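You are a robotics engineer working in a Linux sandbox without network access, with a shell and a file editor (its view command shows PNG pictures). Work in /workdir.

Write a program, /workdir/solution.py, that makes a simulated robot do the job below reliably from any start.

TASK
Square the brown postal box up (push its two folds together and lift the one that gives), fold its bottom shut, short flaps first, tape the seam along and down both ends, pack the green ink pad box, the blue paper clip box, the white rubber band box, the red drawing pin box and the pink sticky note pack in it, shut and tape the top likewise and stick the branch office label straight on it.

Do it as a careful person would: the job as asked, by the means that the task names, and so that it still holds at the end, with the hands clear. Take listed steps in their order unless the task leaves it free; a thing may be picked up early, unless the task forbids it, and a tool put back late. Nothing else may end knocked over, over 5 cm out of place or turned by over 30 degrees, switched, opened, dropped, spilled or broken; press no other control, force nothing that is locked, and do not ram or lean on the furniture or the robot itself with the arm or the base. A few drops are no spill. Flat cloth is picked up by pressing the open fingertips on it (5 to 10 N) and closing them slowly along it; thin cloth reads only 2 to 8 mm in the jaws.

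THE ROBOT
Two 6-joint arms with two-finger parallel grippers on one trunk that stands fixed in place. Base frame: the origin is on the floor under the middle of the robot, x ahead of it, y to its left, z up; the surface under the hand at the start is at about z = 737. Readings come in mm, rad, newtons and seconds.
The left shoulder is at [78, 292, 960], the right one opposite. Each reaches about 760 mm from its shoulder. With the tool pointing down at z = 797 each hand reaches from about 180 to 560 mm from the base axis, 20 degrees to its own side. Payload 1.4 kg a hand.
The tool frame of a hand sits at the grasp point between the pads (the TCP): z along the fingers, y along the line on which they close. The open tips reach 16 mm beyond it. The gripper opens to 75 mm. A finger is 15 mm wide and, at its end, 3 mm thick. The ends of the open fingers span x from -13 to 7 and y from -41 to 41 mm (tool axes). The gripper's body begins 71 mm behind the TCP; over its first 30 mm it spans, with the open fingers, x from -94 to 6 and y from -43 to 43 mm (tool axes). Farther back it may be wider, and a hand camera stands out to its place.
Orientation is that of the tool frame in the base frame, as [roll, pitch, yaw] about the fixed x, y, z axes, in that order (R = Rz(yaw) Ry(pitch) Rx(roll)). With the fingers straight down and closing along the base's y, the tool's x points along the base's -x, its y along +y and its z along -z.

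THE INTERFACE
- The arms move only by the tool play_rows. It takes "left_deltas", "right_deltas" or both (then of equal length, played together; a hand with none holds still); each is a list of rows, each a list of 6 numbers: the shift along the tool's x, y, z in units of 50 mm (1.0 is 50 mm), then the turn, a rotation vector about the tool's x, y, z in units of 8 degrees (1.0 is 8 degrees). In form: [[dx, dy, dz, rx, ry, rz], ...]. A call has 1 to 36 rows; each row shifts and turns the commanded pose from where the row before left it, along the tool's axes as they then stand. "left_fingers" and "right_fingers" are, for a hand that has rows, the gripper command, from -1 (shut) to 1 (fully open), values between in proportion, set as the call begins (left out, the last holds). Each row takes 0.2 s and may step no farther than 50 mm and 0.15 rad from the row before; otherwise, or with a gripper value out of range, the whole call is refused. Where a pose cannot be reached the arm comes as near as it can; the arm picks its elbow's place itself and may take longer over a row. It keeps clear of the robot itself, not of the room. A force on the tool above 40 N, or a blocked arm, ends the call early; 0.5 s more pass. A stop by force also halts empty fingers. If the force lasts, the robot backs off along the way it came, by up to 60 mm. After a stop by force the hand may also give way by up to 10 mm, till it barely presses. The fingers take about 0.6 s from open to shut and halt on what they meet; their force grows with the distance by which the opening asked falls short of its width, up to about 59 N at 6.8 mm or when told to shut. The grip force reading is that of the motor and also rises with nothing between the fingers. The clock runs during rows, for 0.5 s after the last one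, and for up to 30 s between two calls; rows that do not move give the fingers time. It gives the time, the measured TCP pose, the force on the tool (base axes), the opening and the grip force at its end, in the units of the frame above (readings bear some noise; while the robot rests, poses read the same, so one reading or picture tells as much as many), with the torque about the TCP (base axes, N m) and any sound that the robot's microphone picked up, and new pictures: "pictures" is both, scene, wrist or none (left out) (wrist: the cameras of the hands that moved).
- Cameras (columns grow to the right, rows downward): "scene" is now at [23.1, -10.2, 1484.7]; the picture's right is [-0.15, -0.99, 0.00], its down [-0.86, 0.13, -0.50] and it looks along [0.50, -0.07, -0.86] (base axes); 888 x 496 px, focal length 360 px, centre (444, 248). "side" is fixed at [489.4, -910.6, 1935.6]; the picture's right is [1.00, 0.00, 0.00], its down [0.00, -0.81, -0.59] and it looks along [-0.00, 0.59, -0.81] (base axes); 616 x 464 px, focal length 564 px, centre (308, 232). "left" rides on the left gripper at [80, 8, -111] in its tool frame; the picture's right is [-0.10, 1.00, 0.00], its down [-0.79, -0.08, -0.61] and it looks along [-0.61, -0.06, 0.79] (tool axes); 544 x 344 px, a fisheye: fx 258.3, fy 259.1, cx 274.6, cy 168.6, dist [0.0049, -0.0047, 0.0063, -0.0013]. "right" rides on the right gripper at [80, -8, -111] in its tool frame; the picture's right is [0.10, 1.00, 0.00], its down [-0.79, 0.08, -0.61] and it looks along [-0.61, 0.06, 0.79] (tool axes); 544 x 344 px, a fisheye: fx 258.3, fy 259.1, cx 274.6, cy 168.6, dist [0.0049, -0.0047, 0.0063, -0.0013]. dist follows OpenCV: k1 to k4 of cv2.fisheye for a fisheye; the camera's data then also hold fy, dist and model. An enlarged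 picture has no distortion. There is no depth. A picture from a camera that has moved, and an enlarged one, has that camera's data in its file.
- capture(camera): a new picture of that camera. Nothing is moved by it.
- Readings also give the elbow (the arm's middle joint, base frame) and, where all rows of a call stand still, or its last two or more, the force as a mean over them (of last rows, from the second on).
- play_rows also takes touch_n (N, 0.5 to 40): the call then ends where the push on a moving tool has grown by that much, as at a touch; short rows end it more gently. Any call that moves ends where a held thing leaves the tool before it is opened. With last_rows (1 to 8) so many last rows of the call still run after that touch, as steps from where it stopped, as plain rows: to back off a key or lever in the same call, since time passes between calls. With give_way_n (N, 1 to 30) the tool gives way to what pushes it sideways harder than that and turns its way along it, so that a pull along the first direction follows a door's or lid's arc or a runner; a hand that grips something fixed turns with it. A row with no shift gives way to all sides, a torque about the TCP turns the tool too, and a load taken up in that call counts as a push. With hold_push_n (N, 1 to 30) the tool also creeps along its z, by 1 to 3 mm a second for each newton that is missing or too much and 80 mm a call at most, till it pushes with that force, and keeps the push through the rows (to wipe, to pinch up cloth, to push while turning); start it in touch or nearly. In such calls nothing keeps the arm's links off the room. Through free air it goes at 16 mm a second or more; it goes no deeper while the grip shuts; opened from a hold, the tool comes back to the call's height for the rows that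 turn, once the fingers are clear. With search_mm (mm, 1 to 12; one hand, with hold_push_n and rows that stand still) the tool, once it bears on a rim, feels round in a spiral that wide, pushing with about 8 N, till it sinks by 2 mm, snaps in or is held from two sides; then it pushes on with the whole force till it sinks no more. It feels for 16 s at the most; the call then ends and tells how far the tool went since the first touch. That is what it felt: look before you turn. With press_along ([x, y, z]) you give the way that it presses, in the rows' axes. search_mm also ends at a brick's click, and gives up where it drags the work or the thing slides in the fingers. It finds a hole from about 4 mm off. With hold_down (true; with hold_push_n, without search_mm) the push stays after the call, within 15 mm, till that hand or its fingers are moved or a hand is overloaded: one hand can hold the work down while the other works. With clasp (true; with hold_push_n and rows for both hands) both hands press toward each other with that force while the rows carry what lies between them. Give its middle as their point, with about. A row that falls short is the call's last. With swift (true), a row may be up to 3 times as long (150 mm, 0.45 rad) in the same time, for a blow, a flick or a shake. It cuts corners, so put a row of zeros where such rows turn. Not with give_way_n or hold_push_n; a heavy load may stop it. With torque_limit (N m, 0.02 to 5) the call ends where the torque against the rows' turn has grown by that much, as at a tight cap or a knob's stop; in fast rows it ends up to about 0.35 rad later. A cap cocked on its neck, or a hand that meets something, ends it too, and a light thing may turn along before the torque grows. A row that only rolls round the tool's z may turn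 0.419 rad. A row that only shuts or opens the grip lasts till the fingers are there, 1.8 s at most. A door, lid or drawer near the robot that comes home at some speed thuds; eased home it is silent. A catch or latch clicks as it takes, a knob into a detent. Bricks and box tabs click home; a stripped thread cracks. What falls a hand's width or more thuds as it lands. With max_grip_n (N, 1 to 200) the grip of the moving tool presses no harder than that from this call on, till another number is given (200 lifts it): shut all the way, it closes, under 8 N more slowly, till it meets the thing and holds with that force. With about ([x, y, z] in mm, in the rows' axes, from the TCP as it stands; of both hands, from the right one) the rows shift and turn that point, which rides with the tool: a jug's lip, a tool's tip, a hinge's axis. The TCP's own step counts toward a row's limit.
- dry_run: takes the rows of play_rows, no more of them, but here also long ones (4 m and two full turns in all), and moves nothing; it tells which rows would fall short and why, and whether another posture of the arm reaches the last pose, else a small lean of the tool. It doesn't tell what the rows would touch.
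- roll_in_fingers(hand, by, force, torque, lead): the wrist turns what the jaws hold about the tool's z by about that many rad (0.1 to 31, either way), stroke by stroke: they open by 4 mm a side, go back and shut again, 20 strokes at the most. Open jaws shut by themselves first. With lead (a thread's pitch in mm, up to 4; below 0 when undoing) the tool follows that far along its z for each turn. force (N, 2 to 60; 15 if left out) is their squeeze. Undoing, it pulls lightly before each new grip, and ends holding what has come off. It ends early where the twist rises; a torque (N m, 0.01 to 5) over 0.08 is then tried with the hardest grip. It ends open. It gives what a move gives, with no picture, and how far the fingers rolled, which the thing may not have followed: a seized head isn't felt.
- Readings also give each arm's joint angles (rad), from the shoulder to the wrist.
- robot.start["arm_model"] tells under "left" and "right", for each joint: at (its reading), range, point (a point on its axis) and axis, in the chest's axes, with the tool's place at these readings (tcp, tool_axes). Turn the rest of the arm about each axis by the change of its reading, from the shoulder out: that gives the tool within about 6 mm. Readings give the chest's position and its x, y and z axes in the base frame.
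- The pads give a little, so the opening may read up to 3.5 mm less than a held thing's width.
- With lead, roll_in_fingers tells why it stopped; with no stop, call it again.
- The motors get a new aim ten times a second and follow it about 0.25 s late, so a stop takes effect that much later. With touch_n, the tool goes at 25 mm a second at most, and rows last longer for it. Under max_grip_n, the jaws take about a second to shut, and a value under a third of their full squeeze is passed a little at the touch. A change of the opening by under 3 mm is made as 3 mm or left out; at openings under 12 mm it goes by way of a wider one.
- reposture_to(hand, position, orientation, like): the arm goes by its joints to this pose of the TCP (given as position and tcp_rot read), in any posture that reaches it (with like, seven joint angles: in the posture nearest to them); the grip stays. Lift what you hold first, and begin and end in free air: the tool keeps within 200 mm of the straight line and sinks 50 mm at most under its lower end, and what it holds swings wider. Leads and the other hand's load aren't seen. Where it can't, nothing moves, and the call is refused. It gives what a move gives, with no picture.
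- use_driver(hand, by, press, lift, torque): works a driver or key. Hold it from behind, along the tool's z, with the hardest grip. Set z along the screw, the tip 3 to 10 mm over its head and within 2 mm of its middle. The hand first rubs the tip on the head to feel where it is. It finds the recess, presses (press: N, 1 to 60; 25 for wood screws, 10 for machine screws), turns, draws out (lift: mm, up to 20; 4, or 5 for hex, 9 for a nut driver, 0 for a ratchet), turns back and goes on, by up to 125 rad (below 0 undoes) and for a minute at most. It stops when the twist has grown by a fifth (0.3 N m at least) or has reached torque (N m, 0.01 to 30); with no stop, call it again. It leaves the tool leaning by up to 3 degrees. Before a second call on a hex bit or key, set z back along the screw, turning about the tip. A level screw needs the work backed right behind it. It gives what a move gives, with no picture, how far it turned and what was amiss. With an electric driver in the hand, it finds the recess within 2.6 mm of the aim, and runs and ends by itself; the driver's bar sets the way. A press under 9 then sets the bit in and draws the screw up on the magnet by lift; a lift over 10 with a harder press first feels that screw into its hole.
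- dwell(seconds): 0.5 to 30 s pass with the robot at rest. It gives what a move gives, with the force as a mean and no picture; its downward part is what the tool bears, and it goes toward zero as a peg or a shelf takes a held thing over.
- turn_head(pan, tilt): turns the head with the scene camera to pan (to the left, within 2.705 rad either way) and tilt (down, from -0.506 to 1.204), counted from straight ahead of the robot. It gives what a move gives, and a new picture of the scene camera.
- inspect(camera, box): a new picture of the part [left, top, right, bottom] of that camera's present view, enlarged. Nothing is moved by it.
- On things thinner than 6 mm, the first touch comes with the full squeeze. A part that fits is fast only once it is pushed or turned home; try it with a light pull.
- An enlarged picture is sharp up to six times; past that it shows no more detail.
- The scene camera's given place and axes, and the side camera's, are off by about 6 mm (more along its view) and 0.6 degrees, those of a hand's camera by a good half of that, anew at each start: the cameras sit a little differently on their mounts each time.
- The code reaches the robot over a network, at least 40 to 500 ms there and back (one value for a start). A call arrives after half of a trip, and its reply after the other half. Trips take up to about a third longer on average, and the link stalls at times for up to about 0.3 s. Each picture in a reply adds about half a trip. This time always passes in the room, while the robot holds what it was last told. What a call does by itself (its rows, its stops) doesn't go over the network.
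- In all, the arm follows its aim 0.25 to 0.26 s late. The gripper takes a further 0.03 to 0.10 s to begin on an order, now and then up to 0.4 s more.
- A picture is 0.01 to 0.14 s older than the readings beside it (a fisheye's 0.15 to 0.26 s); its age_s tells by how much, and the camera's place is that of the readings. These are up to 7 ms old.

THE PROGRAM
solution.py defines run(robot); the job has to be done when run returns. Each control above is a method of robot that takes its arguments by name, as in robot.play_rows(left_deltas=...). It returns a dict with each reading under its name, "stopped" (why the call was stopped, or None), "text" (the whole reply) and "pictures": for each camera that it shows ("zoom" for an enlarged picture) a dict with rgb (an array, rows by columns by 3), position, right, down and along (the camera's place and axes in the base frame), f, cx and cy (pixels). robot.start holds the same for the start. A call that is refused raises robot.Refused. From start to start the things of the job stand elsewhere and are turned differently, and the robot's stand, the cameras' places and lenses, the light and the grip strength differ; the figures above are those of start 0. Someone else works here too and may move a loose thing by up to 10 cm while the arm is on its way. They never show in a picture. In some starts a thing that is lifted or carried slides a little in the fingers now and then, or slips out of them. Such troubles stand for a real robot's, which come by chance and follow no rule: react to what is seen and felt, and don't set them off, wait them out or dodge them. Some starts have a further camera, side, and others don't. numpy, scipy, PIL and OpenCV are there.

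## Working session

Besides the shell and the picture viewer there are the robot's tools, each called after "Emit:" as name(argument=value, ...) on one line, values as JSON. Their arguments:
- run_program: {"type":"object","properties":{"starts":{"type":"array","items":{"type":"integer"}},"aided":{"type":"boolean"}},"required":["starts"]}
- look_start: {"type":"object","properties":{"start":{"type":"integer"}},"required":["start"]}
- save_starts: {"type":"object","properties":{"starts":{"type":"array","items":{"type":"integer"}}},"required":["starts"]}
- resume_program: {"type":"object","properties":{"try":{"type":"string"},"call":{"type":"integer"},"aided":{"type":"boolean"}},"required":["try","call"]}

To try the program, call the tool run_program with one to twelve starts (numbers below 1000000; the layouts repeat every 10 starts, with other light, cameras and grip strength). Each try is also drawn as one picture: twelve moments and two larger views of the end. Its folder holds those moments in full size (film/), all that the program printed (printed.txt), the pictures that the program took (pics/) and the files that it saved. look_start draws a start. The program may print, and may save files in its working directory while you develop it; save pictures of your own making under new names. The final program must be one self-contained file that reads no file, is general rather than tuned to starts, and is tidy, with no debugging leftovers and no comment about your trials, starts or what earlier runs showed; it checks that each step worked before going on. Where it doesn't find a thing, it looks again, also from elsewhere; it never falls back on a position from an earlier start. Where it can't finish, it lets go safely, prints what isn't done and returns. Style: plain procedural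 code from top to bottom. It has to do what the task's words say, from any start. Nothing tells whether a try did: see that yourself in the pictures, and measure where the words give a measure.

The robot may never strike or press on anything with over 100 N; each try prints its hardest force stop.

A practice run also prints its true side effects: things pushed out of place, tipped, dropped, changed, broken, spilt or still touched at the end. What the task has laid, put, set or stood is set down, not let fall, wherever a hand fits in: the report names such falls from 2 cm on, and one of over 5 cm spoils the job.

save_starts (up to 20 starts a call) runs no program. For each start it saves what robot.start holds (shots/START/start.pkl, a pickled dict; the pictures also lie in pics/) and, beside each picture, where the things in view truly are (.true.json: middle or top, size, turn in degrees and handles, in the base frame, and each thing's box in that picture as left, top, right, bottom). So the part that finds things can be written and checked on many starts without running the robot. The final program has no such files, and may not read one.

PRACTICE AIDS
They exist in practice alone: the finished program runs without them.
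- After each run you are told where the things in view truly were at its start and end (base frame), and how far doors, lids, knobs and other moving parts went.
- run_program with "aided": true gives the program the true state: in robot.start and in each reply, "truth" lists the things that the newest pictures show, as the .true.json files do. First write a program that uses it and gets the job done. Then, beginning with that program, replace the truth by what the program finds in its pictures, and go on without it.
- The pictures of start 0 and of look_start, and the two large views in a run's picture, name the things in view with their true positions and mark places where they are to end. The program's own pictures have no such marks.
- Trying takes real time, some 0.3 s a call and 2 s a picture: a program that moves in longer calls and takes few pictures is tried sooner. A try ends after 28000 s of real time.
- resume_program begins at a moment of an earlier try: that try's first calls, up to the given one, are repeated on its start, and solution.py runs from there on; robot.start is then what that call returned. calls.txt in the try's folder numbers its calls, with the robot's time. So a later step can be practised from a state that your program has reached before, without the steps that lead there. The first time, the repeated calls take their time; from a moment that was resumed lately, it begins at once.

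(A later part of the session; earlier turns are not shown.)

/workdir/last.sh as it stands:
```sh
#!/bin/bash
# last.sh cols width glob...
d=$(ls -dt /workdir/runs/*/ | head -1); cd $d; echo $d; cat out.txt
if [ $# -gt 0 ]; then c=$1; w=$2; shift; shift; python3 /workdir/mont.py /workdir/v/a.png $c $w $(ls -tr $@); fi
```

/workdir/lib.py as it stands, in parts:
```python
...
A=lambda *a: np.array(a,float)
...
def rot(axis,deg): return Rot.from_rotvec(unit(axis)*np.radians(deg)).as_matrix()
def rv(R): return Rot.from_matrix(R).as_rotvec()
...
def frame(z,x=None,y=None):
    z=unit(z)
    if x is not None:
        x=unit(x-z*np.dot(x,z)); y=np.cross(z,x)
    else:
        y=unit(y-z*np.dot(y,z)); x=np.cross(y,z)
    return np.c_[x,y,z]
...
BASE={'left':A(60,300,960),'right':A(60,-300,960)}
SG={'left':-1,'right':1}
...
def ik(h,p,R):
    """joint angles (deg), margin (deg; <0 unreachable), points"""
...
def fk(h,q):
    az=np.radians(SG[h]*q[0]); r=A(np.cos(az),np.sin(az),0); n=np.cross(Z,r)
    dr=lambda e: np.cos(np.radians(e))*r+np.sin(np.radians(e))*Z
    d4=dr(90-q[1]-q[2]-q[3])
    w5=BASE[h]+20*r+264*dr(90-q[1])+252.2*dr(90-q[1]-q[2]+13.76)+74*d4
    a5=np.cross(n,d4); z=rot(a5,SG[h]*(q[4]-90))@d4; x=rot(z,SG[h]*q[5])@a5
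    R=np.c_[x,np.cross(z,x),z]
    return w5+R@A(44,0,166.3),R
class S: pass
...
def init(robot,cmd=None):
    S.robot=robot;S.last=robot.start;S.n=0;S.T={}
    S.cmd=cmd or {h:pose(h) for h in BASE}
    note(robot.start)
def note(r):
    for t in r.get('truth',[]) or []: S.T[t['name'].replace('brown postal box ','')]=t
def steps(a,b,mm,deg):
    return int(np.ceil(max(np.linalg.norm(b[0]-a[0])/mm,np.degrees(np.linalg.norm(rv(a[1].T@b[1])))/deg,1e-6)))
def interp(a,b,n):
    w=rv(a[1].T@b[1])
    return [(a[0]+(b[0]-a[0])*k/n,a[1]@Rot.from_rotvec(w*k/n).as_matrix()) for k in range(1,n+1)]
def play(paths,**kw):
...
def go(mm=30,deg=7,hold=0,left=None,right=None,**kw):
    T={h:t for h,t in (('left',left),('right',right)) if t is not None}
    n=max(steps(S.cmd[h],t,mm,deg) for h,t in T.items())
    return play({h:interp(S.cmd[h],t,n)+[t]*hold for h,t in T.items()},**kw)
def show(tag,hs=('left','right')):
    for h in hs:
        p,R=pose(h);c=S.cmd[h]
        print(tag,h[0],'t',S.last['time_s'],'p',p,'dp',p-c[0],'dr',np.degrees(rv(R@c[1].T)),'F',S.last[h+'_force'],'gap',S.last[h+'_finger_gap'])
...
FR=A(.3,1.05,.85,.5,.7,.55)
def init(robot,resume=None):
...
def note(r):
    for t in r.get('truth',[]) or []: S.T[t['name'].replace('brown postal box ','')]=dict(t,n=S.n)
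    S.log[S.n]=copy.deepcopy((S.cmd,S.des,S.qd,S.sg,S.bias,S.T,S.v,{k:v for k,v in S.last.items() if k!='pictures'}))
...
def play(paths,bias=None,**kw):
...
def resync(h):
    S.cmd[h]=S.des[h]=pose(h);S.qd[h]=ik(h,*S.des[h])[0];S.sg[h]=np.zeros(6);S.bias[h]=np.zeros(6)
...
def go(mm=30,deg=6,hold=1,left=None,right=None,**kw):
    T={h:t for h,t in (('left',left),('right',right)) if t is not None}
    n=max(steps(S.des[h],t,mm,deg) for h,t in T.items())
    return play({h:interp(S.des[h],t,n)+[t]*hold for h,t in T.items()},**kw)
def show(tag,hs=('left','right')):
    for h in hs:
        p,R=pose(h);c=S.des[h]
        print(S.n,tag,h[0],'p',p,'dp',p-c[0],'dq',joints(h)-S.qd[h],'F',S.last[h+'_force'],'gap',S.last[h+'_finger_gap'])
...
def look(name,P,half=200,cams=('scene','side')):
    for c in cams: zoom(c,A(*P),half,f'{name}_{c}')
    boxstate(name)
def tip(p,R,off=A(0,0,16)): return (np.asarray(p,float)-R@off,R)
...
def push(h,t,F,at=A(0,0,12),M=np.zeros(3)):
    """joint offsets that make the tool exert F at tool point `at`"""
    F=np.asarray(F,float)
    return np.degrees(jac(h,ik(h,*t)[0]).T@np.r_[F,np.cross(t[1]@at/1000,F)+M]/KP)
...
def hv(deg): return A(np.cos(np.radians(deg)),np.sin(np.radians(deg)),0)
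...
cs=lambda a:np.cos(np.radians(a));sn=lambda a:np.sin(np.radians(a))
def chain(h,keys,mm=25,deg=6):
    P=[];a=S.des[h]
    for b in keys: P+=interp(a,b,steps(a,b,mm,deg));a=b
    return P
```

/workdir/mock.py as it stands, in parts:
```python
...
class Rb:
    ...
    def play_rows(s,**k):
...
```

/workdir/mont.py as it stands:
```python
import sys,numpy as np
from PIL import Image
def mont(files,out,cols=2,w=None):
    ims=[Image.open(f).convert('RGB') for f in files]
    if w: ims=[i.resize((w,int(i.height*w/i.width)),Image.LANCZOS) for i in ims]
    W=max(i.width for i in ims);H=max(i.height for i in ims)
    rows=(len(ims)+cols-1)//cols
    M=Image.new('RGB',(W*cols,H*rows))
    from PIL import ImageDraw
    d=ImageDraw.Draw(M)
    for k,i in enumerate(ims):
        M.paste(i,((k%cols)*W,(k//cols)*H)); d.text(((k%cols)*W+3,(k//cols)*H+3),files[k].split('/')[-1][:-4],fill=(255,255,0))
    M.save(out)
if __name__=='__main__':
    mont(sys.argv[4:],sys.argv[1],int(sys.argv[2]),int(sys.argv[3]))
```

Emit:
resume_program(try="018_start6", call=109, aided=true)

```text
start 6: the program ran to its end; ended at 221 s after 22 calls; force stops 0; side effects: post carton right bottom is still touched; post carton front bottom is still touched; picture: runs/019_start6/film.png
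truly, at the start (base frame, mm): brown postal box middle [453.0, 29.0, 744.0], turned -87.0 degrees; green ink pad box middle [482.0, 236.0, 761.0], turned 87.0 degrees; brown postal box inside top [413.0, 27.0, 820.0], turned -87.0 degrees; blue paper clip box middle [592.0, 231.0, 763.0], turned 87.0 degrees; white rubber band box middle [418.0, 329.0, 765.0], turned 87.0 degrees; red drawing pin box middle [600.0, 320.0, 764.0], turned 87.0 degrees; pink sticky note pack middle [512.0, 324.0, 766.0], turned 87.0 degrees; branch office label middle [492.0, -503.0, 817.0], turned -90.0 degrees; brown postal box back bottom flap middle [377.0, -125.0, 753.0], turned to 0.0 degrees (shut 90.0, open 0.0); brown postal box right bottom flap middle [383.0, -160.0, 746.0], turned to -0.0 degrees (shut 90.0, open 0.0); goods board middle [506.0, 280.0, 746.0], turned 87.0 degrees; brown postal box front bottom flap middle [369.0, 25.0, 744.0], turned to 0.0 degrees (shut 90.0, open 0.0); brown postal box left bottom flap middle [371.0, 60.0, 750.0], turned to 0.0 degrees (shut 90.0, open 0.0); brown postal box back wall middle [461.0, -120.0, 753.0], turned to 178.0 degrees (shut 90.0, open 0.0); brown postal box right wall middle [463.0, -156.0, 746.0], turned to 2.0 degrees (shut 90.0, open 0.0); brown postal box left wall middle [451.0, 64.0, 750.0], turned to 2.0 degrees (shut 90.0, open 0.0)
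truly, at the end (base frame, mm): brown postal box middle [422.0, -23.0, 863.0], turned -176.0 degrees; green ink pad box middle [481.0, 243.0, 761.0], turned 87.0 degrees; brown postal box inside top [427.0, -100.0, 903.0], turned -176.0 degrees; blue paper clip box middle [592.0, 232.0, 763.0], turned 87.0 degrees; white rubber band box middle [418.0, 329.0, 765.0], turned 87.0 degrees; red drawing pin box middle [600.0, 320.0, 764.0], turned 87.0 degrees; pink sticky note pack middle [512.0, 324.0, 766.0], turned 87.0 degrees; branch office label middle [492.0, -503.0, 817.0], turned -90.0 degrees; brown postal box front bottom flap middle [423.0, -25.0, 947.0], turned to 3.4 degrees (shut 90.0, open 0.0); brown postal box right bottom flap middle [355.0, -103.0, 913.0], turned to 78.6 degrees (shut 90.0, open 0.0); brown postal box left bottom flap middle [506.0, -96.0, 920.0], turned to 66.4 degrees (shut 90.0, open 0.0); brown postal box right wall middle [317.0, -106.0, 863.0], turned to 91.3 degrees (shut 90.0, open 0.0); brown postal box back bottom flap middle [435.0, -175.0, 947.0], turned to 1.3 degrees (shut 90.0, open 0.0); brown postal box front top flap middle [422.0, -22.0, 779.0], turned to -0.9 degrees (shut 90.0, open 0.0); brown postal box back wall middle [435.0, -176.0, 863.0], turned to 88.7 degrees (shut 90.0, open 0.0); brown postal box left wall middle [541.0, -93.0, 863.0], turned to 91.3 degrees (shut 90.0, open 0.0)
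truly, parts that move: brown postal box back bottom flap turns from 90 (shut) to 0 (open) degrees: 0 at the start, -13.8 to 6.9 on the way, 1.3 at the end; brown postal box right bottom flap turns from 90 (shut) to 0 (open) degrees: -0 at the start, -0 to 126.9 on the way, 78.6 at the end; brown postal box front bottom flap turns from 90 (shut) to 0 (open) degrees: 0 at the start, -1.5 to 6.6 on the way, 3.4 at the end; brown postal box left bottom flap turns from 90 (shut) to 0 (open) degrees: 0 at the start, 0 to 126.5 on the way, 66.4 at the end; brown postal box back wall turns from 90 (shut) to 0 (open) degrees: 178 at the start, 88.7 to 178 on the way, 88.7 at the end; brown postal box right wall turns from 90 (shut) to 0 (open) degrees: 2 at the start, 2 to 91.3 on the way, 91.3 at the end; brown postal box left wall turns from 90 (shut) to 0 (open) degrees: 2 at the start, 2 to 91.3 on the way, 91.3 at the end; brown postal box back top flap turns from 90 (shut) to 0 (open) degrees: -0.2 at the start, -0.2 to 1.7 on the way, 0.5 at the end
```

```bash
cd /workdir; ./last.sh 4 340 '*_s*.png'
```

```text
/workdir/runs/019_start6/
116 yawed [424.4 -40.1 863.3] yaw -177 w [ -0.   -0.1 -57.3]  bb=0 fb=-1 lb=67 rb=68 bt=0 rw=89
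119 60 l p [430.   40.4 939.2] dp [  4.1  39.7 -13.7] dq [-3.  -0.9  0.8  5.4  5.2 -2.3] F [-0.3, 11.6, 4.7] gap 0.0
119 60 r p [ 437.7 -118.   945.1] dp [ 11.8 -37.3  -7.8] dq [-3.3 -0.4 -0.7  3.3  5.8 -2.4] F [0.3, -13.2, 6.0] gap 0.0
120 f60 [425.4 -39.  863.3] yaw -177 w [ -0.   -0.1 -57.3]  bb=6 fb=6 lb=67 rb=68 bt=0 ft=0 rw=89
121 100 l p [433.1  40.2 922.6] dp [ 7.2 49.5  6.8] dq [-3.9 -3.4 -0.7  9.3  6.  -2.6] F [-4.1, 20.3, 18.8] gap 0.0
121 100 r p [ 443.2 -118.4  924.7] dp [ 17.3 -47.7   8.9] dq [-4.2 -3.  -1.5  5.4  7.7 -2.7] F [-4.0, -19.8, 17.3] gap 0.0
122 f100 [425.5 -39.5 863.3] yaw -177 w [ -0.   -0.  -57.3]  bb=1 fb=1 lb=67 rb=68 bt=0 ft=0
124 rel [423.6 -36.7 904.6] yaw -179 w [ 14.9   1.2 -55.3]  bb=1 fb=1 lb=67 rb=68 bt=0 ft=0
128 half [427.7 -89.  863.3] yaw -172 w [  0.1   0.  -57.3]  bb=1 fb=1 lb=66 rb=71 ft=0 rw=87
129 held l p [391.4 -37.2 936.4] dp [-1.5 -2.2 11.7] dq [ 0.1 -1.3 -0.5  0.5 -0.1  1.1] F [0.8, 1.3, 22.4] gap 49.1
131 held [428.5 -99.5 863.3] yaw -176 w [ -0.1   0.  -57.3]  bb=1 fb=3 lb=66 rb=78 ft=0 rw=91
calls 131
```

View /workdir/v/a.png

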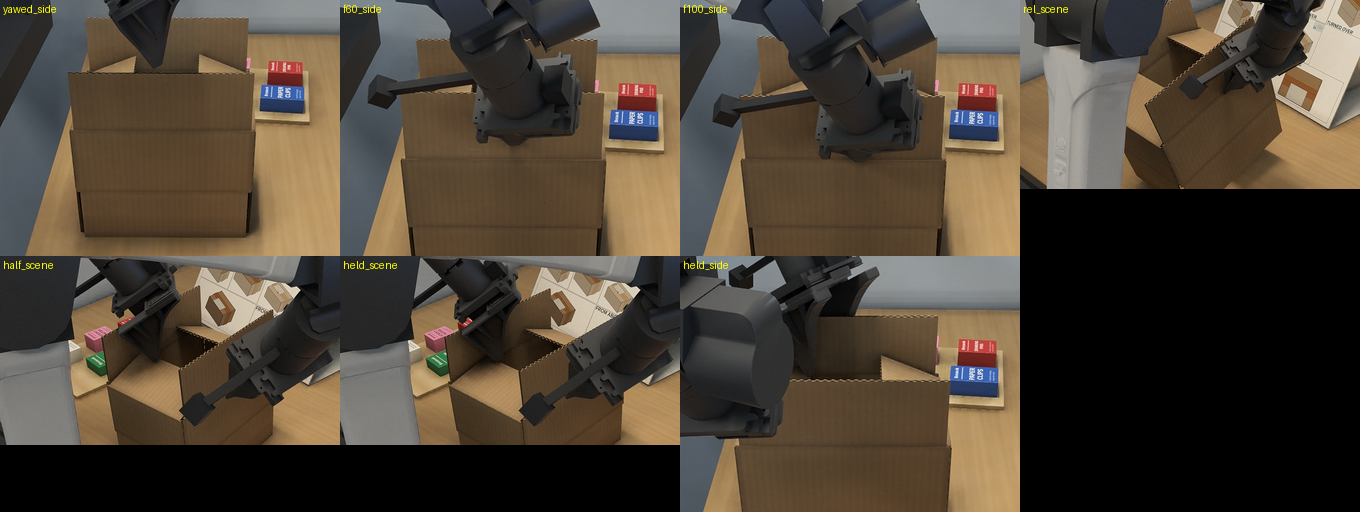

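```bash
cd /workdir; cat > exp.py <<'E'
from lib import *
def run(robot):
    init(robot,('019_start6',116))
    C1=A(425,-40,863.3)
    def at(h,a,f=0):
        d=SG[h]*Y;H=C1-76.7*d+45.5*Z;nn=Z*sn(a)-d*cs(a)
        return (*tip(H+66*(Z*cs(a)+d*sn(a))+5*nn,frame(-Z+.85*d+.35*X,x=-X)),-f*nn)
    go(**{h:(at(h,-15)[0]+40*Z,at(h,-15)[1]) for h in BASE},left_fingers=-1,right_fingers=-1);go(**{h:at(h,-15)[:2] for h in BASE});a0,f0=-15,0
    for a1,f1 in ((5,6),(10,9),(15,12),(20,15)):
        play({h:[at(h,a,f) for a,f in np.linspace((a0,f0),(a1,f1),5)]+[at(h,a1,f1)]*2 for h in BASE});show(f'{a1}');look(f'f{a1}',C1+40*Z,110,['scene']);a0,f0=a1,f1
        if S.T['back bottom flap']['now']>25: break
E
python3 mock.py
```

```text
mock calls 126
```

Emit:
resume_program(try="019_start6", call=116, aided=true)

```text
start 6: the program ran to its end; ended at 211 s after 10 calls; force stops 0; side effects: post carton back bottom is still touched; post carton front bottom is still touched; picture: runs/020_start6/film.png
truly, at the start (base frame, mm): brown postal box middle [453.0, 29.0, 744.0], turned -87.0 degrees; green ink pad box middle [482.0, 236.0, 761.0], turned 87.0 degrees; brown postal box inside top [413.0, 27.0, 820.0], turned -87.0 degrees; blue paper clip box middle [592.0, 231.0, 763.0], turned 87.0 degrees; white rubber band box middle [418.0, 329.0, 765.0], turned 87.0 degrees; red drawing pin box middle [600.0, 320.0, 764.0], turned 87.0 degrees; pink sticky note pack middle [512.0, 324.0, 766.0], turned 87.0 degrees; branch office label middle [492.0, -503.0, 817.0], turned -90.0 degrees; brown postal box back bottom flap middle [377.0, -125.0, 753.0], turned to 0.0 degrees (shut 90.0, open 0.0); brown postal box right bottom flap middle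 [383.0, -160.0, 746.0], turned to -0.0 degrees (shut 90.0, open 0.0); goods board middle [506.0, 280.0, 746.0], turned 87.0 degrees; brown postal box front bottom flap middle [369.0, 25.0, 744.0], turned to 0.0 degrees (shut 90.0, open 0.0); brown postal box left bottom flap middle [371.0, 60.0, 750.0], turned to 0.0 degrees (shut 90.0, open 0.0); brown postal box back wall middle [461.0, -120.0, 753.0], turned to 178.0 degrees (shut 90.0, open 0.0); brown postal box right wall middle [463.0, -156.0, 746.0], turned to 2.0 degrees (shut 90.0, open 0.0); brown postal box left wall middle [451.0, 64.0, 750.0], turned to 2.0 degrees (shut 90.0, open 0.0)
truly, at the end (base frame, mm): brown postal box middle [421.0, 37.0, 863.0], turned -177.0 degrees; green ink pad box middle [481.0, 243.0, 761.0], turned 87.0 degrees; blue paper clip box middle [592.0, 232.0, 763.0], turned 87.0 degrees; white rubber band box middle [418.0, 329.0, 765.0], turned 87.0 degrees; red drawing pin box middle [600.0, 320.0, 764.0], turned 87.0 degrees; pink sticky note pack middle [512.0, 324.0, 766.0], turned 87.0 degrees; branch office label middle [492.0, -503.0, 817.0], turned -90.0 degrees; brown postal box back bottom flap middle [428.0, -111.0, 947.0], turned to 7.2 degrees (shut 90.0, open 0.0); brown postal box front bottom flap middle [421.0, 33.0, 947.0], turned to 7.3 degrees (shut 90.0, open 0.0); brown postal box back wall middle [428.0, -116.0, 863.0], turned to 90.1 degrees (shut 90.0, open 0.0); brown postal box right bottom flap middle [348.0, -43.0, 919.0], turned to 68.2 degrees (shut 90.0, open 0.0); brown postal box left bottom flap middle [501.0, -36.0, 920.0], turned to 67.6 degrees (shut 90.0, open 0.0); brown postal box right wall middle [313.0, -45.0, 863.0], turned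 to 89.9 degrees (shut 90.0, open 0.0); brown postal box left wall middle [536.0, -34.0, 863.0], turned to 89.9 degrees (shut 90.0, open 0.0); brown postal box back top flap middle [428.0, -116.0, 779.0], turned to 0.6 degrees (shut 90.0, open 0.0); brown postal box front top flap middle [421.0, 38.0, 779.0], turned to -0.4 degrees (shut 90.0, open 0.0)
truly, parts that move: brown postal box back bottom flap turns from 90 (shut) to 0 (open) degrees: 0 at the start, -1.5 to 7.2 on the way, 7.2 at the end; brown postal box right bottom flap turns from 90 (shut) to 0 (open) degrees: -0 at the start, -0 to 68.2 on the way, 68.2 at the end; brown postal box front bottom flap turns from 90 (shut) to 0 (open) degrees: 0 at the start, -1.5 to 7.3 on the way, 7.3 at the end; brown postal box left bottom flap turns from 90 (shut) to 0 (open) degrees: 0 at the start, 0 to 67.6 on the way, 67.6 at the end; brown postal box back wall turns from 90 (shut) to 0 (open) degrees: 178 at the start, 90.1 to 178 on the way, 90.1 at the end; brown postal box right wall turns from 90 (shut) to 0 (open) degrees: 2 at the start, 2 to 89.9 on the way, 89.9 at the end; brown postal box left wall turns from 90 (shut) to 0 (open) degrees: 2 at the start, 2 to 89.9 on the way, 89.9 at the end; brown postal box right top flap turns from 90 (shut) to 0 (open) degrees: 0.2 at the start, 0.2 to 0.2 on the way, 0.2 at the end
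```

```bash
cd /workdir; ./last.sh 4 340 '*_s*.png'
```

```text
/workdir/runs/020_start6/
119 5 l p [416.3  37.6 989.4] dp [-4.6 -8.3  2.6] dq [ 0.7 -0.1  0.4 -1.  -1.5  0.4] F [-3.2, 5.5, -0.7] gap 0.0
119 5 r p [ 416.3 -119.6  985.3] dp [-4.6  6.3 -1.5] dq [ 0.6  0.8 -0.1  0.6 -1.6 -0.1] F [-1.6, -2.7, -0.9] gap 0.0
120 f5 [424.  -39.5 863.3] yaw -177 w [  0.   -0.  -57.3]  bb=6 fb=6 lb=67 rb=68 bt=0 rw=89
121 10 l p [417.   36.  989.3] dp [-3.9 -4.2  2.9] dq [ 0.1 -0.2  0.5 -0.6 -1.8  0.2] F [-4.5, 10.1, 0.6] gap 0.0
121 10 r p [ 416.5 -118.2  985.3] dp [-4.4  2.  -1.1] dq [-0.   0.7 -0.2  1.2 -1.7 -0.6] F [-3.8, -9.1, 1.1] gap 0.0
122 f10 [424.5 -39.4 863.3] yaw -177 w [ -0.   -0.1 -57.3]  bb=6 fb=7 lb=67 rb=68 bt=0 rw=89
123 15 l p [416.7  34.7 989.2] dp [-4.2  0.2  3.6] dq [-0.5 -0.5  0.4  0.2 -2.  -0.4] F [-4.8, 16.4, 5.0] gap 0.0
123 15 r p [ 416.4 -116.6  984. ] dp [-4.5 -2.1 -1.6] dq [-0.5  0.5 -0.2  1.7 -1.3 -0.5] F [-0.9, -15.3, 5.5] gap 0.0
124 f15 [424.5 -39.4 863.3] yaw -177 w [ -0.   -0.1 -57.3]  bb=7 fb=7 lb=67 rb=68 bt=0 rw=89
125 20 l p [416.4  33.3 988.8] dp [-4.5  4.5  4.5] dq [-0.7 -0.8  0.3  1.4 -1.4 -0.6] F [-4.9, 19.6, 7.8] gap 0.0
125 20 r p [ 417.  -115.7  981.9] dp [-3.9 -6.9 -2.4] dq [-0.9  0.3 -0.3  2.4 -0.3 -0.8] F [-0.1, -18.0, 8.3] gap 0.0
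126 f20 [424.5 -39.4 863.3] yaw -177 w [ -0.   -0.1 -57.3]  bb=7 fb=7 lb=67 rb=68 bt=0 rw=89
calls 126
```

```bash
cd /workdir
cat > exp.py <<'E'
from lib import *
def run(robot):
    init(robot,('018_start6',86))
    C=A(378,-42,863.3);rho,lam,e=38,38,36
    def at(h,a,g=75,f=0,r=56,fx=0):
        d=SG[h]*Y;H=C-111.7*d+41.5*Z+(76.7-e)*X;nn=Z*sn(a)-d*cs(a);dn=sn(rho)*X-cs(rho)*Z
        R=frame(cs(lam)*dn+sn(lam)*d,x=-d);o=A(0,-np.sign(R[2,1])*(g/2+2),16)
        return (*tip(H+r*(Z*cs(a)+d*sn(a))+5*nn,R,o),-f*nn+fx*X,o)
    go(**{h:(at(h,-20)[0]+45*Z,at(h,-20)[1]) for h in BASE},left_fingers=1,right_fingers=1,max_grip_n=200);go(**{h:at(h,-20)[:2] for h in BASE})
    look('s0',C+50*Z,150,['side'])
    play({h:[at(h,a,75,np.interp(a,[-20,-5,15,90],[0,0,5,4]),np.interp(a,[0,90],[62,50])) for a in np.linspace(-20,92,16)]+[at(h,92,75,4,50)]*2 for h in BASE});show('short');look('s1',C+50*Z,150,['side'])
    for g in (62,50,38,28,20):
        play({h:[at(h,92,g,6,50,-1)]*3 for h in BASE},left_fingers=g/37.5-1,right_fingers=g/37.5-1);show(f'g{g}');look(f'g{g}',C+50*Z,150,['side'])
    look('end',C+50*Z,150,['scene'])
E
python3 mock.py
```

```text
mock calls 102
```

Emit:
resume_program(try="018_start6", call=86, aided=true)

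```text
start 6: the program ran to its end; ended at 163 s after 16 calls; force stops 0; side effects: post carton back bottom is still touched; picture: runs/021_start6/film.png
truly, at the start (base frame, mm): brown postal box middle [453.0, 29.0, 744.0], turned -87.0 degrees; green ink pad box middle [482.0, 236.0, 761.0], turned 87.0 degrees; brown postal box inside top [413.0, 27.0, 820.0], turned -87.0 degrees; blue paper clip box middle [592.0, 231.0, 763.0], turned 87.0 degrees; white rubber band box middle [418.0, 329.0, 765.0], turned 87.0 degrees; red drawing pin box middle [600.0, 320.0, 764.0], turned 87.0 degrees; pink sticky note pack middle [512.0, 324.0, 766.0], turned 87.0 degrees; branch office label middle [492.0, -503.0, 817.0], turned -90.0 degrees; brown postal box back bottom flap middle [377.0, -125.0, 753.0], turned to 0.0 degrees (shut 90.0, open 0.0); brown postal box right bottom flap middle [383.0, -160.0, 746.0], turned to -0.0 degrees (shut 90.0, open 0.0); goods board middle [506.0, 280.0, 746.0], turned 87.0 degrees; brown postal box front bottom flap middle [369.0, 25.0, 744.0], turned to 0.0 degrees (shut 90.0, open 0.0); brown postal box left bottom flap middle [371.0, 60.0, 750.0], turned to 0.0 degrees (shut 90.0, open 0.0); brown postal box back wall middle [461.0, -120.0, 753.0], turned to 178.0 degrees (shut 90.0, open 0.0); brown postal box right wall middle [463.0, -156.0, 746.0], turned to 2.0 degrees (shut 90.0, open 0.0); brown postal box left wall middle [451.0, 64.0, 750.0], turned to 2.0 degrees (shut 90.0, open 0.0)
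truly, at the end (base frame, mm): brown postal box middle [275.0, -50.0, 861.0], turned -87.0 degrees; green ink pad box middle [481.0, 243.0, 761.0], turned 87.0 degrees; brown postal box inside top [351.0, -47.0, 901.0], turned -87.0 degrees; blue paper clip box middle [592.0, 232.0, 763.0], turned 87.0 degrees; white rubber band box middle [418.0, 329.0, 765.0], turned 87.0 degrees; red drawing pin box middle [600.0, 320.0, 764.0], turned 87.0 degrees; pink sticky note pack middle [512.0, 324.0, 766.0], turned 87.0 degrees; branch office label middle [492.0, -503.0, 817.0], turned -90.0 degrees; brown postal box back bottom flap middle [421.0, -44.0, 946.0], turned to 8.6 degrees (shut 90.0, open 0.0); brown postal box left bottom flap middle [347.0, 29.0, 916.0], turned to 70.0 degrees (shut 90.0, open 0.0); brown postal box right bottom flap middle [354.0, -123.0, 916.0], turned to 71.0 degrees (shut 90.0, open 0.0); brown postal box back wall middle [428.0, -43.0, 863.0], turned to 90.1 degrees (shut 90.0, open 0.0); brown postal box left wall middle [346.0, 65.0, 862.0], turned to 89.8 degrees (shut 90.0, open 0.0); brown postal box right wall middle [357.0, -159.0, 862.0], turned to 89.8 degrees (shut 90.0, open 0.0); brown postal box front bottom flap middle [273.0, -50.0, 944.0], turned to -1.3 degrees (shut 90.0, open 0.0); brown postal box left top flap middle [348.0, 64.0, 782.0], turned to 1.3 degrees (shut 90.0, open 0.0)
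truly, parts that move: brown postal box back bottom flap turns from 90 (shut) to 0 (open) degrees: 0 at the start, -13.8 to 8.6 on the way, 8.6 at the end; brown postal box right bottom flap turns from 90 (shut) to 0 (open) degrees: -0 at the start, -0 to 75 on the way, 71 at the end; brown postal box front bottom flap turns from 90 (shut) to 0 (open) degrees: 0 at the start, -1.4 to 0.1 on the way, -1.3 at the end; brown postal box left bottom flap turns from 90 (shut) to 0 (open) degrees: 0 at the start, 0 to 82.7 on the way, 70 at the end; brown postal box back wall turns from 90 (shut) to 0 (open) degrees: 178 at the start, 90 to 178 on the way, 90.1 at the end; brown postal box right wall turns from 90 (shut) to 0 (open) degrees: 2 at the start, 2 to 90 on the way, 89.8 at the end; brown postal box left wall turns from 90 (shut) to 0 (open) degrees: 2 at the start, 2 to 90 on the way, 89.8 at the end; brown postal box back top flap turns from 90 (shut) to 0 (open) degrees: -0.2 at the start, -0.2 to -0.2 on the way, -0.2 at the end
```

```bash
cd /workdir; ./last.sh 4 340 '*_s*.png'
```

```text
/workdir/runs/021_start6/
89 s0 [378.  -41.5 863.3] yaw -90 w [ -0.    0.  -57.3]  bb=-1 fb=0 lb=0 rb=0 lt=1 rt=0 rw=85
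90 short l p [450.7  34.8 949.9] dp [8.6 5.4 7.6] dq [-0.5 -0.3 -0.  -1.2  1.9 -0.5] F [0.7, 2.2, 6.3] gap 74.5
90 short r p [ 449.9 -118.3  957.4] dp [ 7.8 -4.9 15.1] dq [-0.7 -1.2 -1.1  0.1  0.7 -0.4] F [-1.9, -2.3, 11.5] gap 74.6
91 s1 [392.7 -41.  862.8] yaw -90 w [ -1.9  -0.1 -57.3]  bb=0 fb=-1 lb=82 rb=75 lt=1 rt=0 rw=87
92 g62 l p [444.8  33.2 949.4] dp [ 7.9  3.8 11.1] dq [-0.4 -0.9  0.  -1.4  1.6 -0.5] F [3.5, -1.4, 5.8] gap 61.5
92 g62 r p [ 445.2 -117.6  956.5] dp [ 8.3 -4.2 18.2] dq [-0.6 -1.7 -0.5 -0.7  0.7 -0.7] F [0.3, -1.3, 10.2] gap 60.8
93 g62 [388.4 -43.5 863.2] yaw -88 w [ -0.   -0.1 -57.3]  bb=6 fb=-1 lb=78 rb=72 lt=1 rw=89
94 g50 l p [440.6  32.7 949.7] dp [ 8.4  3.3 15.1] dq [-0.5 -1.4  0.1 -1.5  1.3 -0.4] F [2.8, 1.0, 8.9] gap 49.1
94 g50 r p [ 441.8 -117.4  954.3] dp [ 9.6 -4.  19.7] dq [-0.7 -1.8 -0.5 -1.2  0.8 -0.5] F [1.6, -2.9, 11.1] gap 49.8
95 g50 [381.2 -45.2 863.2] yaw -88 w [  0.1  -0.  -57.3]  bb=8 fb=-1 lb=71 rb=71 lt=1 rw=90
96 g38 l p [434.9  32.3 947.9] dp [ 7.4  2.9 17. ] dq [-0.5 -1.8  0.3 -1.8  1.1  0. ] F [2.0, -0.3, 7.1] gap 37.0
96 g38 r p [ 439.4 -116.2  951.3] dp [11.9 -2.8 20.4] dq [-0.5 -1.6 -0.2 -2.5  1.2 -0.4] F [2.8, -0.6, 8.3] gap 37.8
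97 g38 [367.9 -46.1 863.1] yaw -89 w [  1.5   0.1 -57.3]  bb=7 fb=-1 lb=69 rb=70 lt=1 rt=0 rw=89
98 g28 l p [427.1  30.5 948.4] dp [ 3.6  1.1 20.6] dq [-0.5 -2.4 -0.3 -0.6  0.2  4.2] F [1.2, 1.0, 14.6] gap 30.5
98 g28 r p [ 433.  -116.5  952.6] dp [ 9.5 -3.1 24.8] dq [-0.5 -2.5 -1.1 -0.4  1.   0.1] F [2.6, -1.9, 15.7] gap 32.1
99 g28 [359.9 -46.5 862.7] yaw -87 w [  0.9   0.  -57.3]  bb=8 fb=-1 lb=69 rb=70 lt=1 rt=0 rw=89
100 g20 l p [418.9  29.2 948.2] dp [-1.5 -0.2 22.8] dq [-0.7 -3.2 -0.8  1.2 -1.3  7.1] F [0.0, 3.1, 18.5] gap 25.8
100 g20 r p [ 424.6 -116.6  952.2] dp [ 4.2 -3.2 26.8] dq [-0.3 -3.7 -0.9  1.3  0.8  0.3] F [-0.5, -3.5, 23.8] gap 30.0
101 g20 [351.6 -46.7 861.7] yaw -87 w [  0.8   0.  -57.3]  bb=8 fb=-1 lb=70 rb=70 lt=1 rw=89
102 end [351.5 -46.7 861.7] yaw -87 w [  0.7   0.  -57.3]  bb=8 fb=-1 lb=70 rb=71 lt=1 rw=89
calls 102
```

View /workdir/v/a.png

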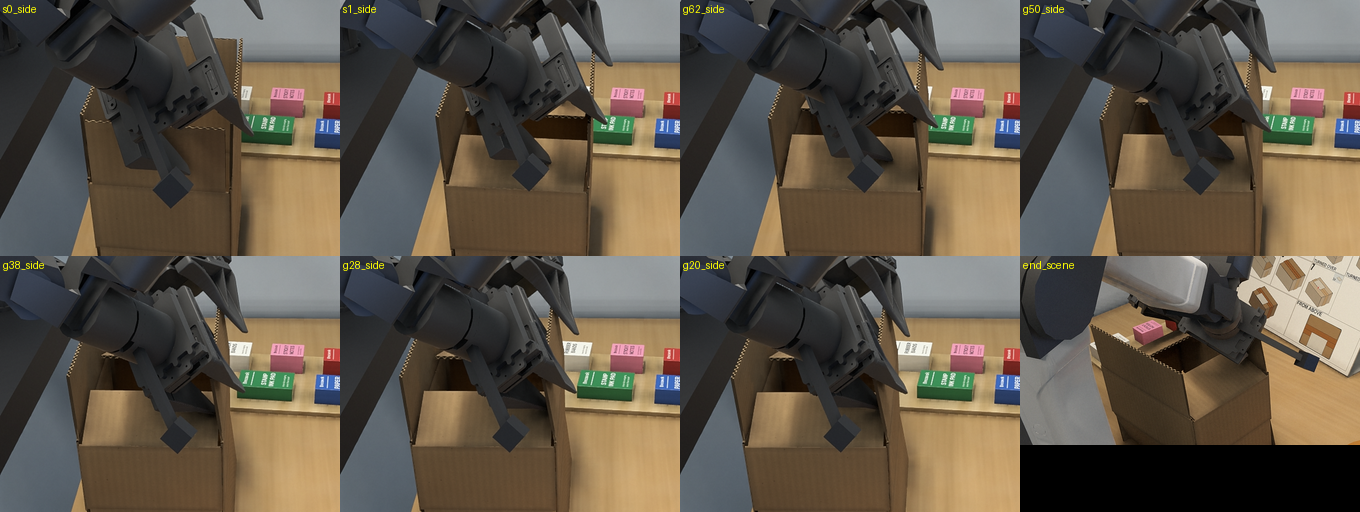

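```bash
cd /workdir; cat > exp.py <<'E'
from lib import *
def run(robot):
    init(robot,('018_start6',86))
    C=A(378,-42,863.3);lam=66
    def at(h,a,g=75,f=0,r=60,rho=15,e=30):
        d=SG[h]*Y;H=C-111.7*d+41.5*Z+(76.7-e)*X;nn=Z*sn(a)-d*cs(a);dn=sn(rho)*X-cs(rho)*Z
        R=frame(cs(lam)*dn+sn(lam)*d,x=-d);o=A(0,-np.sign(R[2,1])*(g/2+2),16)
        return (*tip(H+r*(Z*cs(a)+d*sn(a))+5*nn,R,o),-f*nn,o)
    go(**{h:(at(h,-20)[0]+45*Z,at(h,-20)[1]) for h in BASE},left_fingers=1,right_fingers=1,max_grip_n=200);go(**{h:at(h,-20)[:2] for h in BASE})
    play({h:[at(h,a,75,np.interp(a,[-20,-5,15,90],[0,0,5,7]),np.interp(a,[20,90],[60,42])) for a in np.linspace(-20,97,16)]+[at(h,97,75,7,42)]*2 for h in BASE});show('short');look('s1',C+50*Z,150,['side'])
    k0=(75,15,30)
    for k in ((50,15,28),(25,22,18),(25,42,16),(20,62,14),(8,62,14)):
        play({h:[at(h,97,k[0],7,42,rho,e) for _,rho,e in np.linspace(k0,k,5)[1:]]+[at(h,97,k[0],7,42,*k[1:])] for h in BASE},left_fingers=k[0]/37.5-1,right_fingers=k[0]/37.5-1);show(f'g{k}');look(f'g{k[0]}_{k[1]}',C+50*Z,150,['side']);k0=k
    look('end',C+50*Z,150,['scene'])
E
python3 mock.py
```

```text
mock calls 101
```

Emit:
resume_program(try="018_start6", call=86, aided=true)

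```text
start 6: the program ran to its end; ended at 164 s after 15 calls; force stops 0; side effects: post carton left bottom is still touched; post carton back bottom is still touched; post carton right bottom is still touched; picture: runs/022_start6/film.png
truly, at the start (base frame, mm): brown postal box middle [453.0, 29.0, 744.0], turned -87.0 degrees; green ink pad box middle [482.0, 236.0, 761.0], turned 87.0 degrees; brown postal box inside top [413.0, 27.0, 820.0], turned -87.0 degrees; blue paper clip box middle [592.0, 231.0, 763.0], turned 87.0 degrees; white rubber band box middle [418.0, 329.0, 765.0], turned 87.0 degrees; red drawing pin box middle [600.0, 320.0, 764.0], turned 87.0 degrees; pink sticky note pack middle [512.0, 324.0, 766.0], turned 87.0 degrees; branch office label middle [492.0, -503.0, 817.0], turned -90.0 degrees; brown postal box back bottom flap middle [377.0, -125.0, 753.0], turned to 0.0 degrees (shut 90.0, open 0.0); brown postal box right bottom flap middle [383.0, -160.0, 746.0], turned to -0.0 degrees (shut 90.0, open 0.0); goods board middle [506.0, 280.0, 746.0], turned 87.0 degrees; brown postal box front bottom flap middle [369.0, 25.0, 744.0], turned to 0.0 degrees (shut 90.0, open 0.0); brown postal box left bottom flap middle [371.0, 60.0, 750.0], turned to 0.0 degrees (shut 90.0, open 0.0); brown postal box back wall middle [461.0, -120.0, 753.0], turned to 178.0 degrees (shut 90.0, open 0.0); brown postal box right wall middle [463.0, -156.0, 746.0], turned to 2.0 degrees (shut 90.0, open 0.0); brown postal box left wall middle [451.0, 64.0, 750.0], turned to 2.0 degrees (shut 90.0, open 0.0)
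truly, at the end (base frame, mm): brown postal box middle [310.0, -38.0, 863.0], turned -88.0 degrees; green ink pad box middle [481.0, 243.0, 761.0], turned 87.0 degrees; blue paper clip box middle [592.0, 232.0, 763.0], turned 87.0 degrees; white rubber band box middle [418.0, 329.0, 765.0], turned 87.0 degrees; red drawing pin box middle [600.0, 320.0, 764.0], turned 87.0 degrees; pink sticky note pack middle [512.0, 324.0, 766.0], turned 87.0 degrees; branch office label middle [492.0, -503.0, 817.0], turned -90.0 degrees; brown postal box right bottom flap middle [390.0, -113.0, 906.0], turned to 88.9 degrees (shut 90.0, open 0.0); brown postal box left bottom flap middle [383.0, 34.0, 906.0], turned to 88.8 degrees (shut 90.0, open 0.0); brown postal box right wall middle [390.0, -151.0, 863.0], turned to 87.4 degrees (shut 90.0, open 0.0); brown postal box left wall middle [384.0, 73.0, 863.0], turned to 87.4 degrees (shut 90.0, open 0.0); brown postal box back bottom flap middle [430.0, -41.0, 927.0], turned to 60.9 degrees (shut 90.0, open 0.0); brown postal box back wall middle [464.0, -40.0, 863.0], turned to 92.6 degrees (shut 90.0, open 0.0); brown postal box right top flap middle [390.0, -151.0, 783.0], turned to 0.2 degrees (shut 90.0, open 0.0); brown postal box left top flap middle [384.0, 72.0, 783.0], turned to 1.3 degrees (shut 90.0, open 0.0); brown postal box front bottom flap middle [309.0, -38.0, 947.0], turned to -1.4 degrees (shut 90.0, open 0.0)
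truly, parts that move: brown postal box back bottom flap turns from 90 (shut) to 0 (open) degrees: 0 at the start, -1.5 to 60.9 on the way, 60.9 at the end; brown postal box right bottom flap turns from 90 (shut) to 0 (open) degrees: -0 at the start, -0 to 112 on the way, 88.9 at the end; brown postal box front bottom flap turns from 90 (shut) to 0 (open) degrees: 0 at the start, -1.4 to 0.1 on the way, -1.4 at the end; brown postal box left bottom flap turns from 90 (shut) to 0 (open) degrees: 0 at the start, 0 to 110.4 on the way, 88.8 at the end; brown postal box back wall turns from 90 (shut) to 0 (open) degrees: 178 at the start, 92.5 to 178 on the way, 92.6 at the end; brown postal box right wall turns from 90 (shut) to 0 (open) degrees: 2 at the start, 2 to 87.5 on the way, 87.4 at the end; brown postal box left wall turns from 90 (shut) to 0 (open) degrees: 2 at the start, 2 to 87.5 on the way, 87.4 at the end; brown postal box back top flap turns from 90 (shut) to 0 (open) degrees: -0.2 at the start, -0.2 to -0.2 on the way, -0.2 at the end
```

```bash
cd /workdir; ./last.sh 4 340 '*_s*.png'
```

```text
/workdir/runs/022_start6/
89 short l p [456.1  44.4 912.4] dp [-5.1  2.4 -8.8] dq [0.1 0.4 0.1 2.  1.  0.2] F [-0.5, 1.4, 9.1] gap 74.8
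89 short r p [ 455.9 -128.3  913.7] dp [-5.3 -2.3 -7.5] dq [-0.   0.5 -0.   2.1  1.   0.1] F [0.4, 0.9, 8.3] gap 74.6
90 s1 [380.5 -40.3 863.3] yaw -89 w [  0.1   0.1 -57.3]  bb=-1 lb=110 rb=112 lt=1 rt=0 rw=87
91 g(50, 15, 28) l p [447.   44.7 910.3] dp [-4.1  2.7 -7.6] dq [-0.1  0.4  0.2  1.7  0.5 -0.3] F [0.4, -1.2, 5.5] gap 49.6
91 g(50, 15, 28) r p [ 447.5 -128.5  911.8] dp [-3.6 -2.5 -6.1] dq [ 0.   0.5 -0.4  2.1  0.9  0.1] F [0.1, 0.5, 6.5] gap 49.6
92 g50_15 [383.5 -40.3 863. ] yaw -89 w [  0.1   0.1 -57.3]  bb=3 lb=109 rb=111 lt=1 rt=0 rw=87
93 g(25, 22, 18) l p [440.7  44.8 909.6] dp [-7.   2.8 -6.5] dq [-0.2 -0.  -0.   2.7 -0.1  1. ] F [2.4, -1.8, 6.8] gap 24.8
93 g(25, 22, 18) r p [ 442.2 -128.4  912.4] dp [-5.5 -2.4 -3.7] dq [-0.1  0.  -0.4  2.9  0.6  0.6] F [3.1, 0.8, 8.2] gap 24.9
94 g25_22 [375.4 -39.8 863. ] yaw -89 w [  0.1   0.1 -57.3]  bb=14 lb=108 rb=109 lt=1 rt=0 rw=87
95 g(25, 42, 16) l p [440.9  44.4 917.9] dp [-4.2  2.4 -1.3] dq [-0.1 -0.8  0.2  1.9 -0.   1.1] F [1.9, -1.4, 6.9] gap 24.6
95 g(25, 42, 16) r p [ 441.4 -127.2  921.6] dp [-3.7 -1.2  2.4] dq [-0.3 -0.9 -0.1  2.1 -0.7  0.6] F [-0.4, -1.9, 10.3] gap 24.4
96 g25_42 [379.4 -39.8 863.3] yaw -89 w [  0.    0.1 -57.3]  bb=33 lb=103 rb=104 lt=1 rt=0 rw=87
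97 g(20, 62, 14) l p [444.5  46.  921.5] dp [3.9 4.  3.2] dq [-0.5 -0.3  0.  -0.4  0.7  0.2] F [1.1, -0.2, 10.3] gap 19.9
97 g(20, 62, 14) r p [ 443.3 -127.3  926.3] dp [ 2.7 -1.3  8. ] dq [-0.3 -0.6 -0.1 -1.4 -0.3  0.2] F [-1.9, -2.6, 12.8] gap 20.2
98 g20_62 [386.  -39.3 863. ] yaw -89 w [  0.1   0.1 -57.3]  bb=51 lb=88 rb=89 lt=1 rt=0 rw=87
99 g(8, 62, 14) l p [442.8  46.3 915.7] dp [5.  4.3 2.7] dq [-0.4 -0.2  0.1 -0.5  1.  -0. ] F [0.2, 0.0, 9.7] gap 7.4
99 g(8, 62, 14) r p [ 441.7 -127.7  920.9] dp [ 3.9 -1.7  7.9] dq [-0.3 -0.1  0.1 -2.3  0.2 -0.7] F [-2.4, -3.3, 12.9] gap 8.3
100 g8_62 [387.  -39.3 863. ] yaw -89 w [  0.1   0.1 -57.3]  bb=60 lb=88 rb=88 lt=1 rt=0 rw=87
101 end [387.  -39.3 863. ] yaw -89 w [  0.1   0.1 -57.3]  bb=60 lb=88 rb=88 lt=1 rt=0 rw=87
calls 101
```

View /workdir/v/a.png

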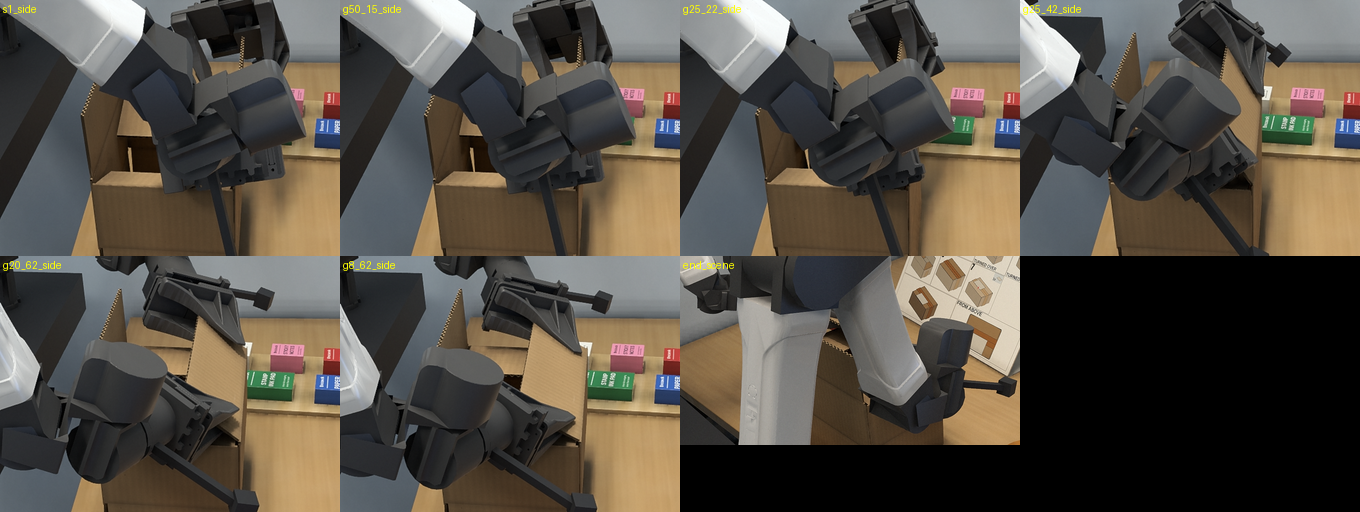

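```bash
cd /workdir
cat > exp.py <<'E'
from lib import *
def run(robot):
    init(robot,('022_start6',101))
    C=A(387,-39,863.3);C1=A(430,-40,863.3)
    play({h:[S.des[h]]*2+[(S.des[h][0]-SG[h]*Y*k,S.des[h][1]) for k in (20,40,60,70)] for h in BASE},left_fingers=-.4,right_fingers=-.4)
    look('rel',C+50*Z,150,['side'])
    G=(A(309,-25,972),frame(-Z-.8*Y,x=Y))
    go(right=(A(330,-280,1000),frame(-Z+.85*Y+.35*X,x=-X)),left=(S.des['left'][0]+110*Z,S.des['left'][1]))
    go(left=(G[0]+45*Z+15*Y,G[1]),left_fingers=-.2);go(12,left=G);play({'left':[G]*2},left_fingers=-1)
    K=lambda s,z:(C+(C1-C)*s+rot(Z,88*s)@(G[0]-C)+z*Z,rot(Z,88*s)@G[1])
    play({'left':chain('left',[K(s,6) for s in np.linspace(0,1,6)]+[K(1,-3)],15,5)+[K(1,-3)]*2})
    p,R=S.des['left'];play({'left':[(p,R)]*2+[(p+25*Z-10*X,R),(p+50*Z-20*X,R)]},left_fingers=-.3)
    look('yawed',C1,170,['side'])
    def at(h,a,f=0):
        d=SG[h]*Y;H=C1-76.7*d+45.5*Z;nn=Z*sn(a)-d*cs(a)
        return (*tip(H+np.interp(a,[30,90],[63,52])*(Z*cs(a)+d*sn(a))+5*nn,frame(-Z+.85*d+.35*X,x=-X)),-f*nn)
    go(**{h:(at(h,-15)[0]+40*Z,at(h,-15)[1]) for h in BASE},left_fingers=-1,right_fingers=-1);go(left=at('left',10)[:2],right=at('right',-15)[:2])
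    play({'left':[at('left',a,np.interp(a,[25,90],[0,12])) for a in np.linspace(10,90,12)],'right':[at('right',min(0,a)) for a in np.linspace(-15,30,12)]});show('l');look('l',C1+40*Z,150,['scene'])
    play({'right':[at('right',a,np.interp(a,[0,20,90],[2,8,7])) for a in np.linspace(0,90,14)]});show('r');look('r',C1+40*Z,150,['scene'])
    play({h:[at(h,a) for a in np.linspace(90,10,8)] for h in BASE});look('rel2',C1+40*Z,150,['scene'])
    RH=frame(-Z+.65*hv(-35),x=-hv(-35));H=C1+48*Z-30*X
    p,R=S.des['left'];go(left=(p+40*Z,R),right=(A(330,-280,1000),S.des['right'][1]))
    go(left=tip(H+75*Z,RH),left_fingers=1);go(8,left=tip(H+20*Z,RH));look('half',C1+40*Z,150,['scene'])
    go(4,left=tip(H,RH),left_fingers=.3,bias={'left':push('left',tip(H,RH),-14*Z)},hold=3);show('held',['left']);look('held',C1+40*Z,150)
E
python3 mock.py
```

```text
MARGIN step too long 101
MARGIN step too long 101
MARGIN step too long 103
MARGIN 109 left -6.3 [ 57.6  57.3  13.8  84.6 121.   48.7]
MARGIN step too long 116
mock calls 125
```

```bash
cd /workdir; cat >> lib.py <<'E'
def play(paths,bias=None,**kw):
    n=len(next(iter(paths.values())));b0=dict(S.bias);rows={h:[] for h in paths};worst={h:(99,0) for h in paths}
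    for k in range(n):
        T={}
        for h,P in paths.items():
            t=P[k];ext=push(h,t[:2],*t[2:]) if len(t)>2 else np.zeros(6)
            t=t[:2];q,m,_=ik(h,*t)
            if S.v.get('load'+h): ext=ext+push(h,t,S.v['load'+h][0]*Z,S.v['load'+h][1])
            if m<worst[h][0]: worst[h]=(m,q)
            d=q-S.qd[h];S.sg[h]=S.sg[h]+(np.sign(d)-S.sg[h])*np.minimum(1,abs(d)/.4);S.qd[h]=q;S.des[h]=t
            if bias and h in bias: S.bias[h]=b0[h]+(bias[h]-b0[h])*(k+1)/n
            T[h]=fk(h,q+FR*S.sg[h]+S.bias[h]+ext)
        m=max(steps(S.cmd[h],T[h],48,8.3) for h in T)
        for h in T:
            for p,R in interp(S.cmd[h],T[h],m):
                c=S.cmd[h];rows[h].append([float(v) for v in np.r_[c[1].T@(p-c[0])/50,np.degrees(rv(c[1].T@R))/8]]);S.cmd[h]=(p,R)
    for h in paths:
        if worst[h][0]<0: print('MARGIN',S.n+1,h,round(worst[h][0],1),worst[h][1])
    for i in range(0,len(rows[h]),36):
        S.last=S.robot.play_rows(**kw,**{h+'_deltas':rows[h][i:i+36] for h in paths});S.n+=1;note(S.last)
        if S.last['stopped']:
            print('STOPPED',S.last['stopped'])
            for h in paths: resync(h)
            note(S.last);break
    return S.last
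E
sed -i 's/frame(-Z-.8\*Y,x=Y)/frame(-Z-1.0*Y,x=Y)/; s/A(309,-25,972)/A(309,-15,972)/' exp.py; python3 mock.py
```

```text
mock calls 125
```

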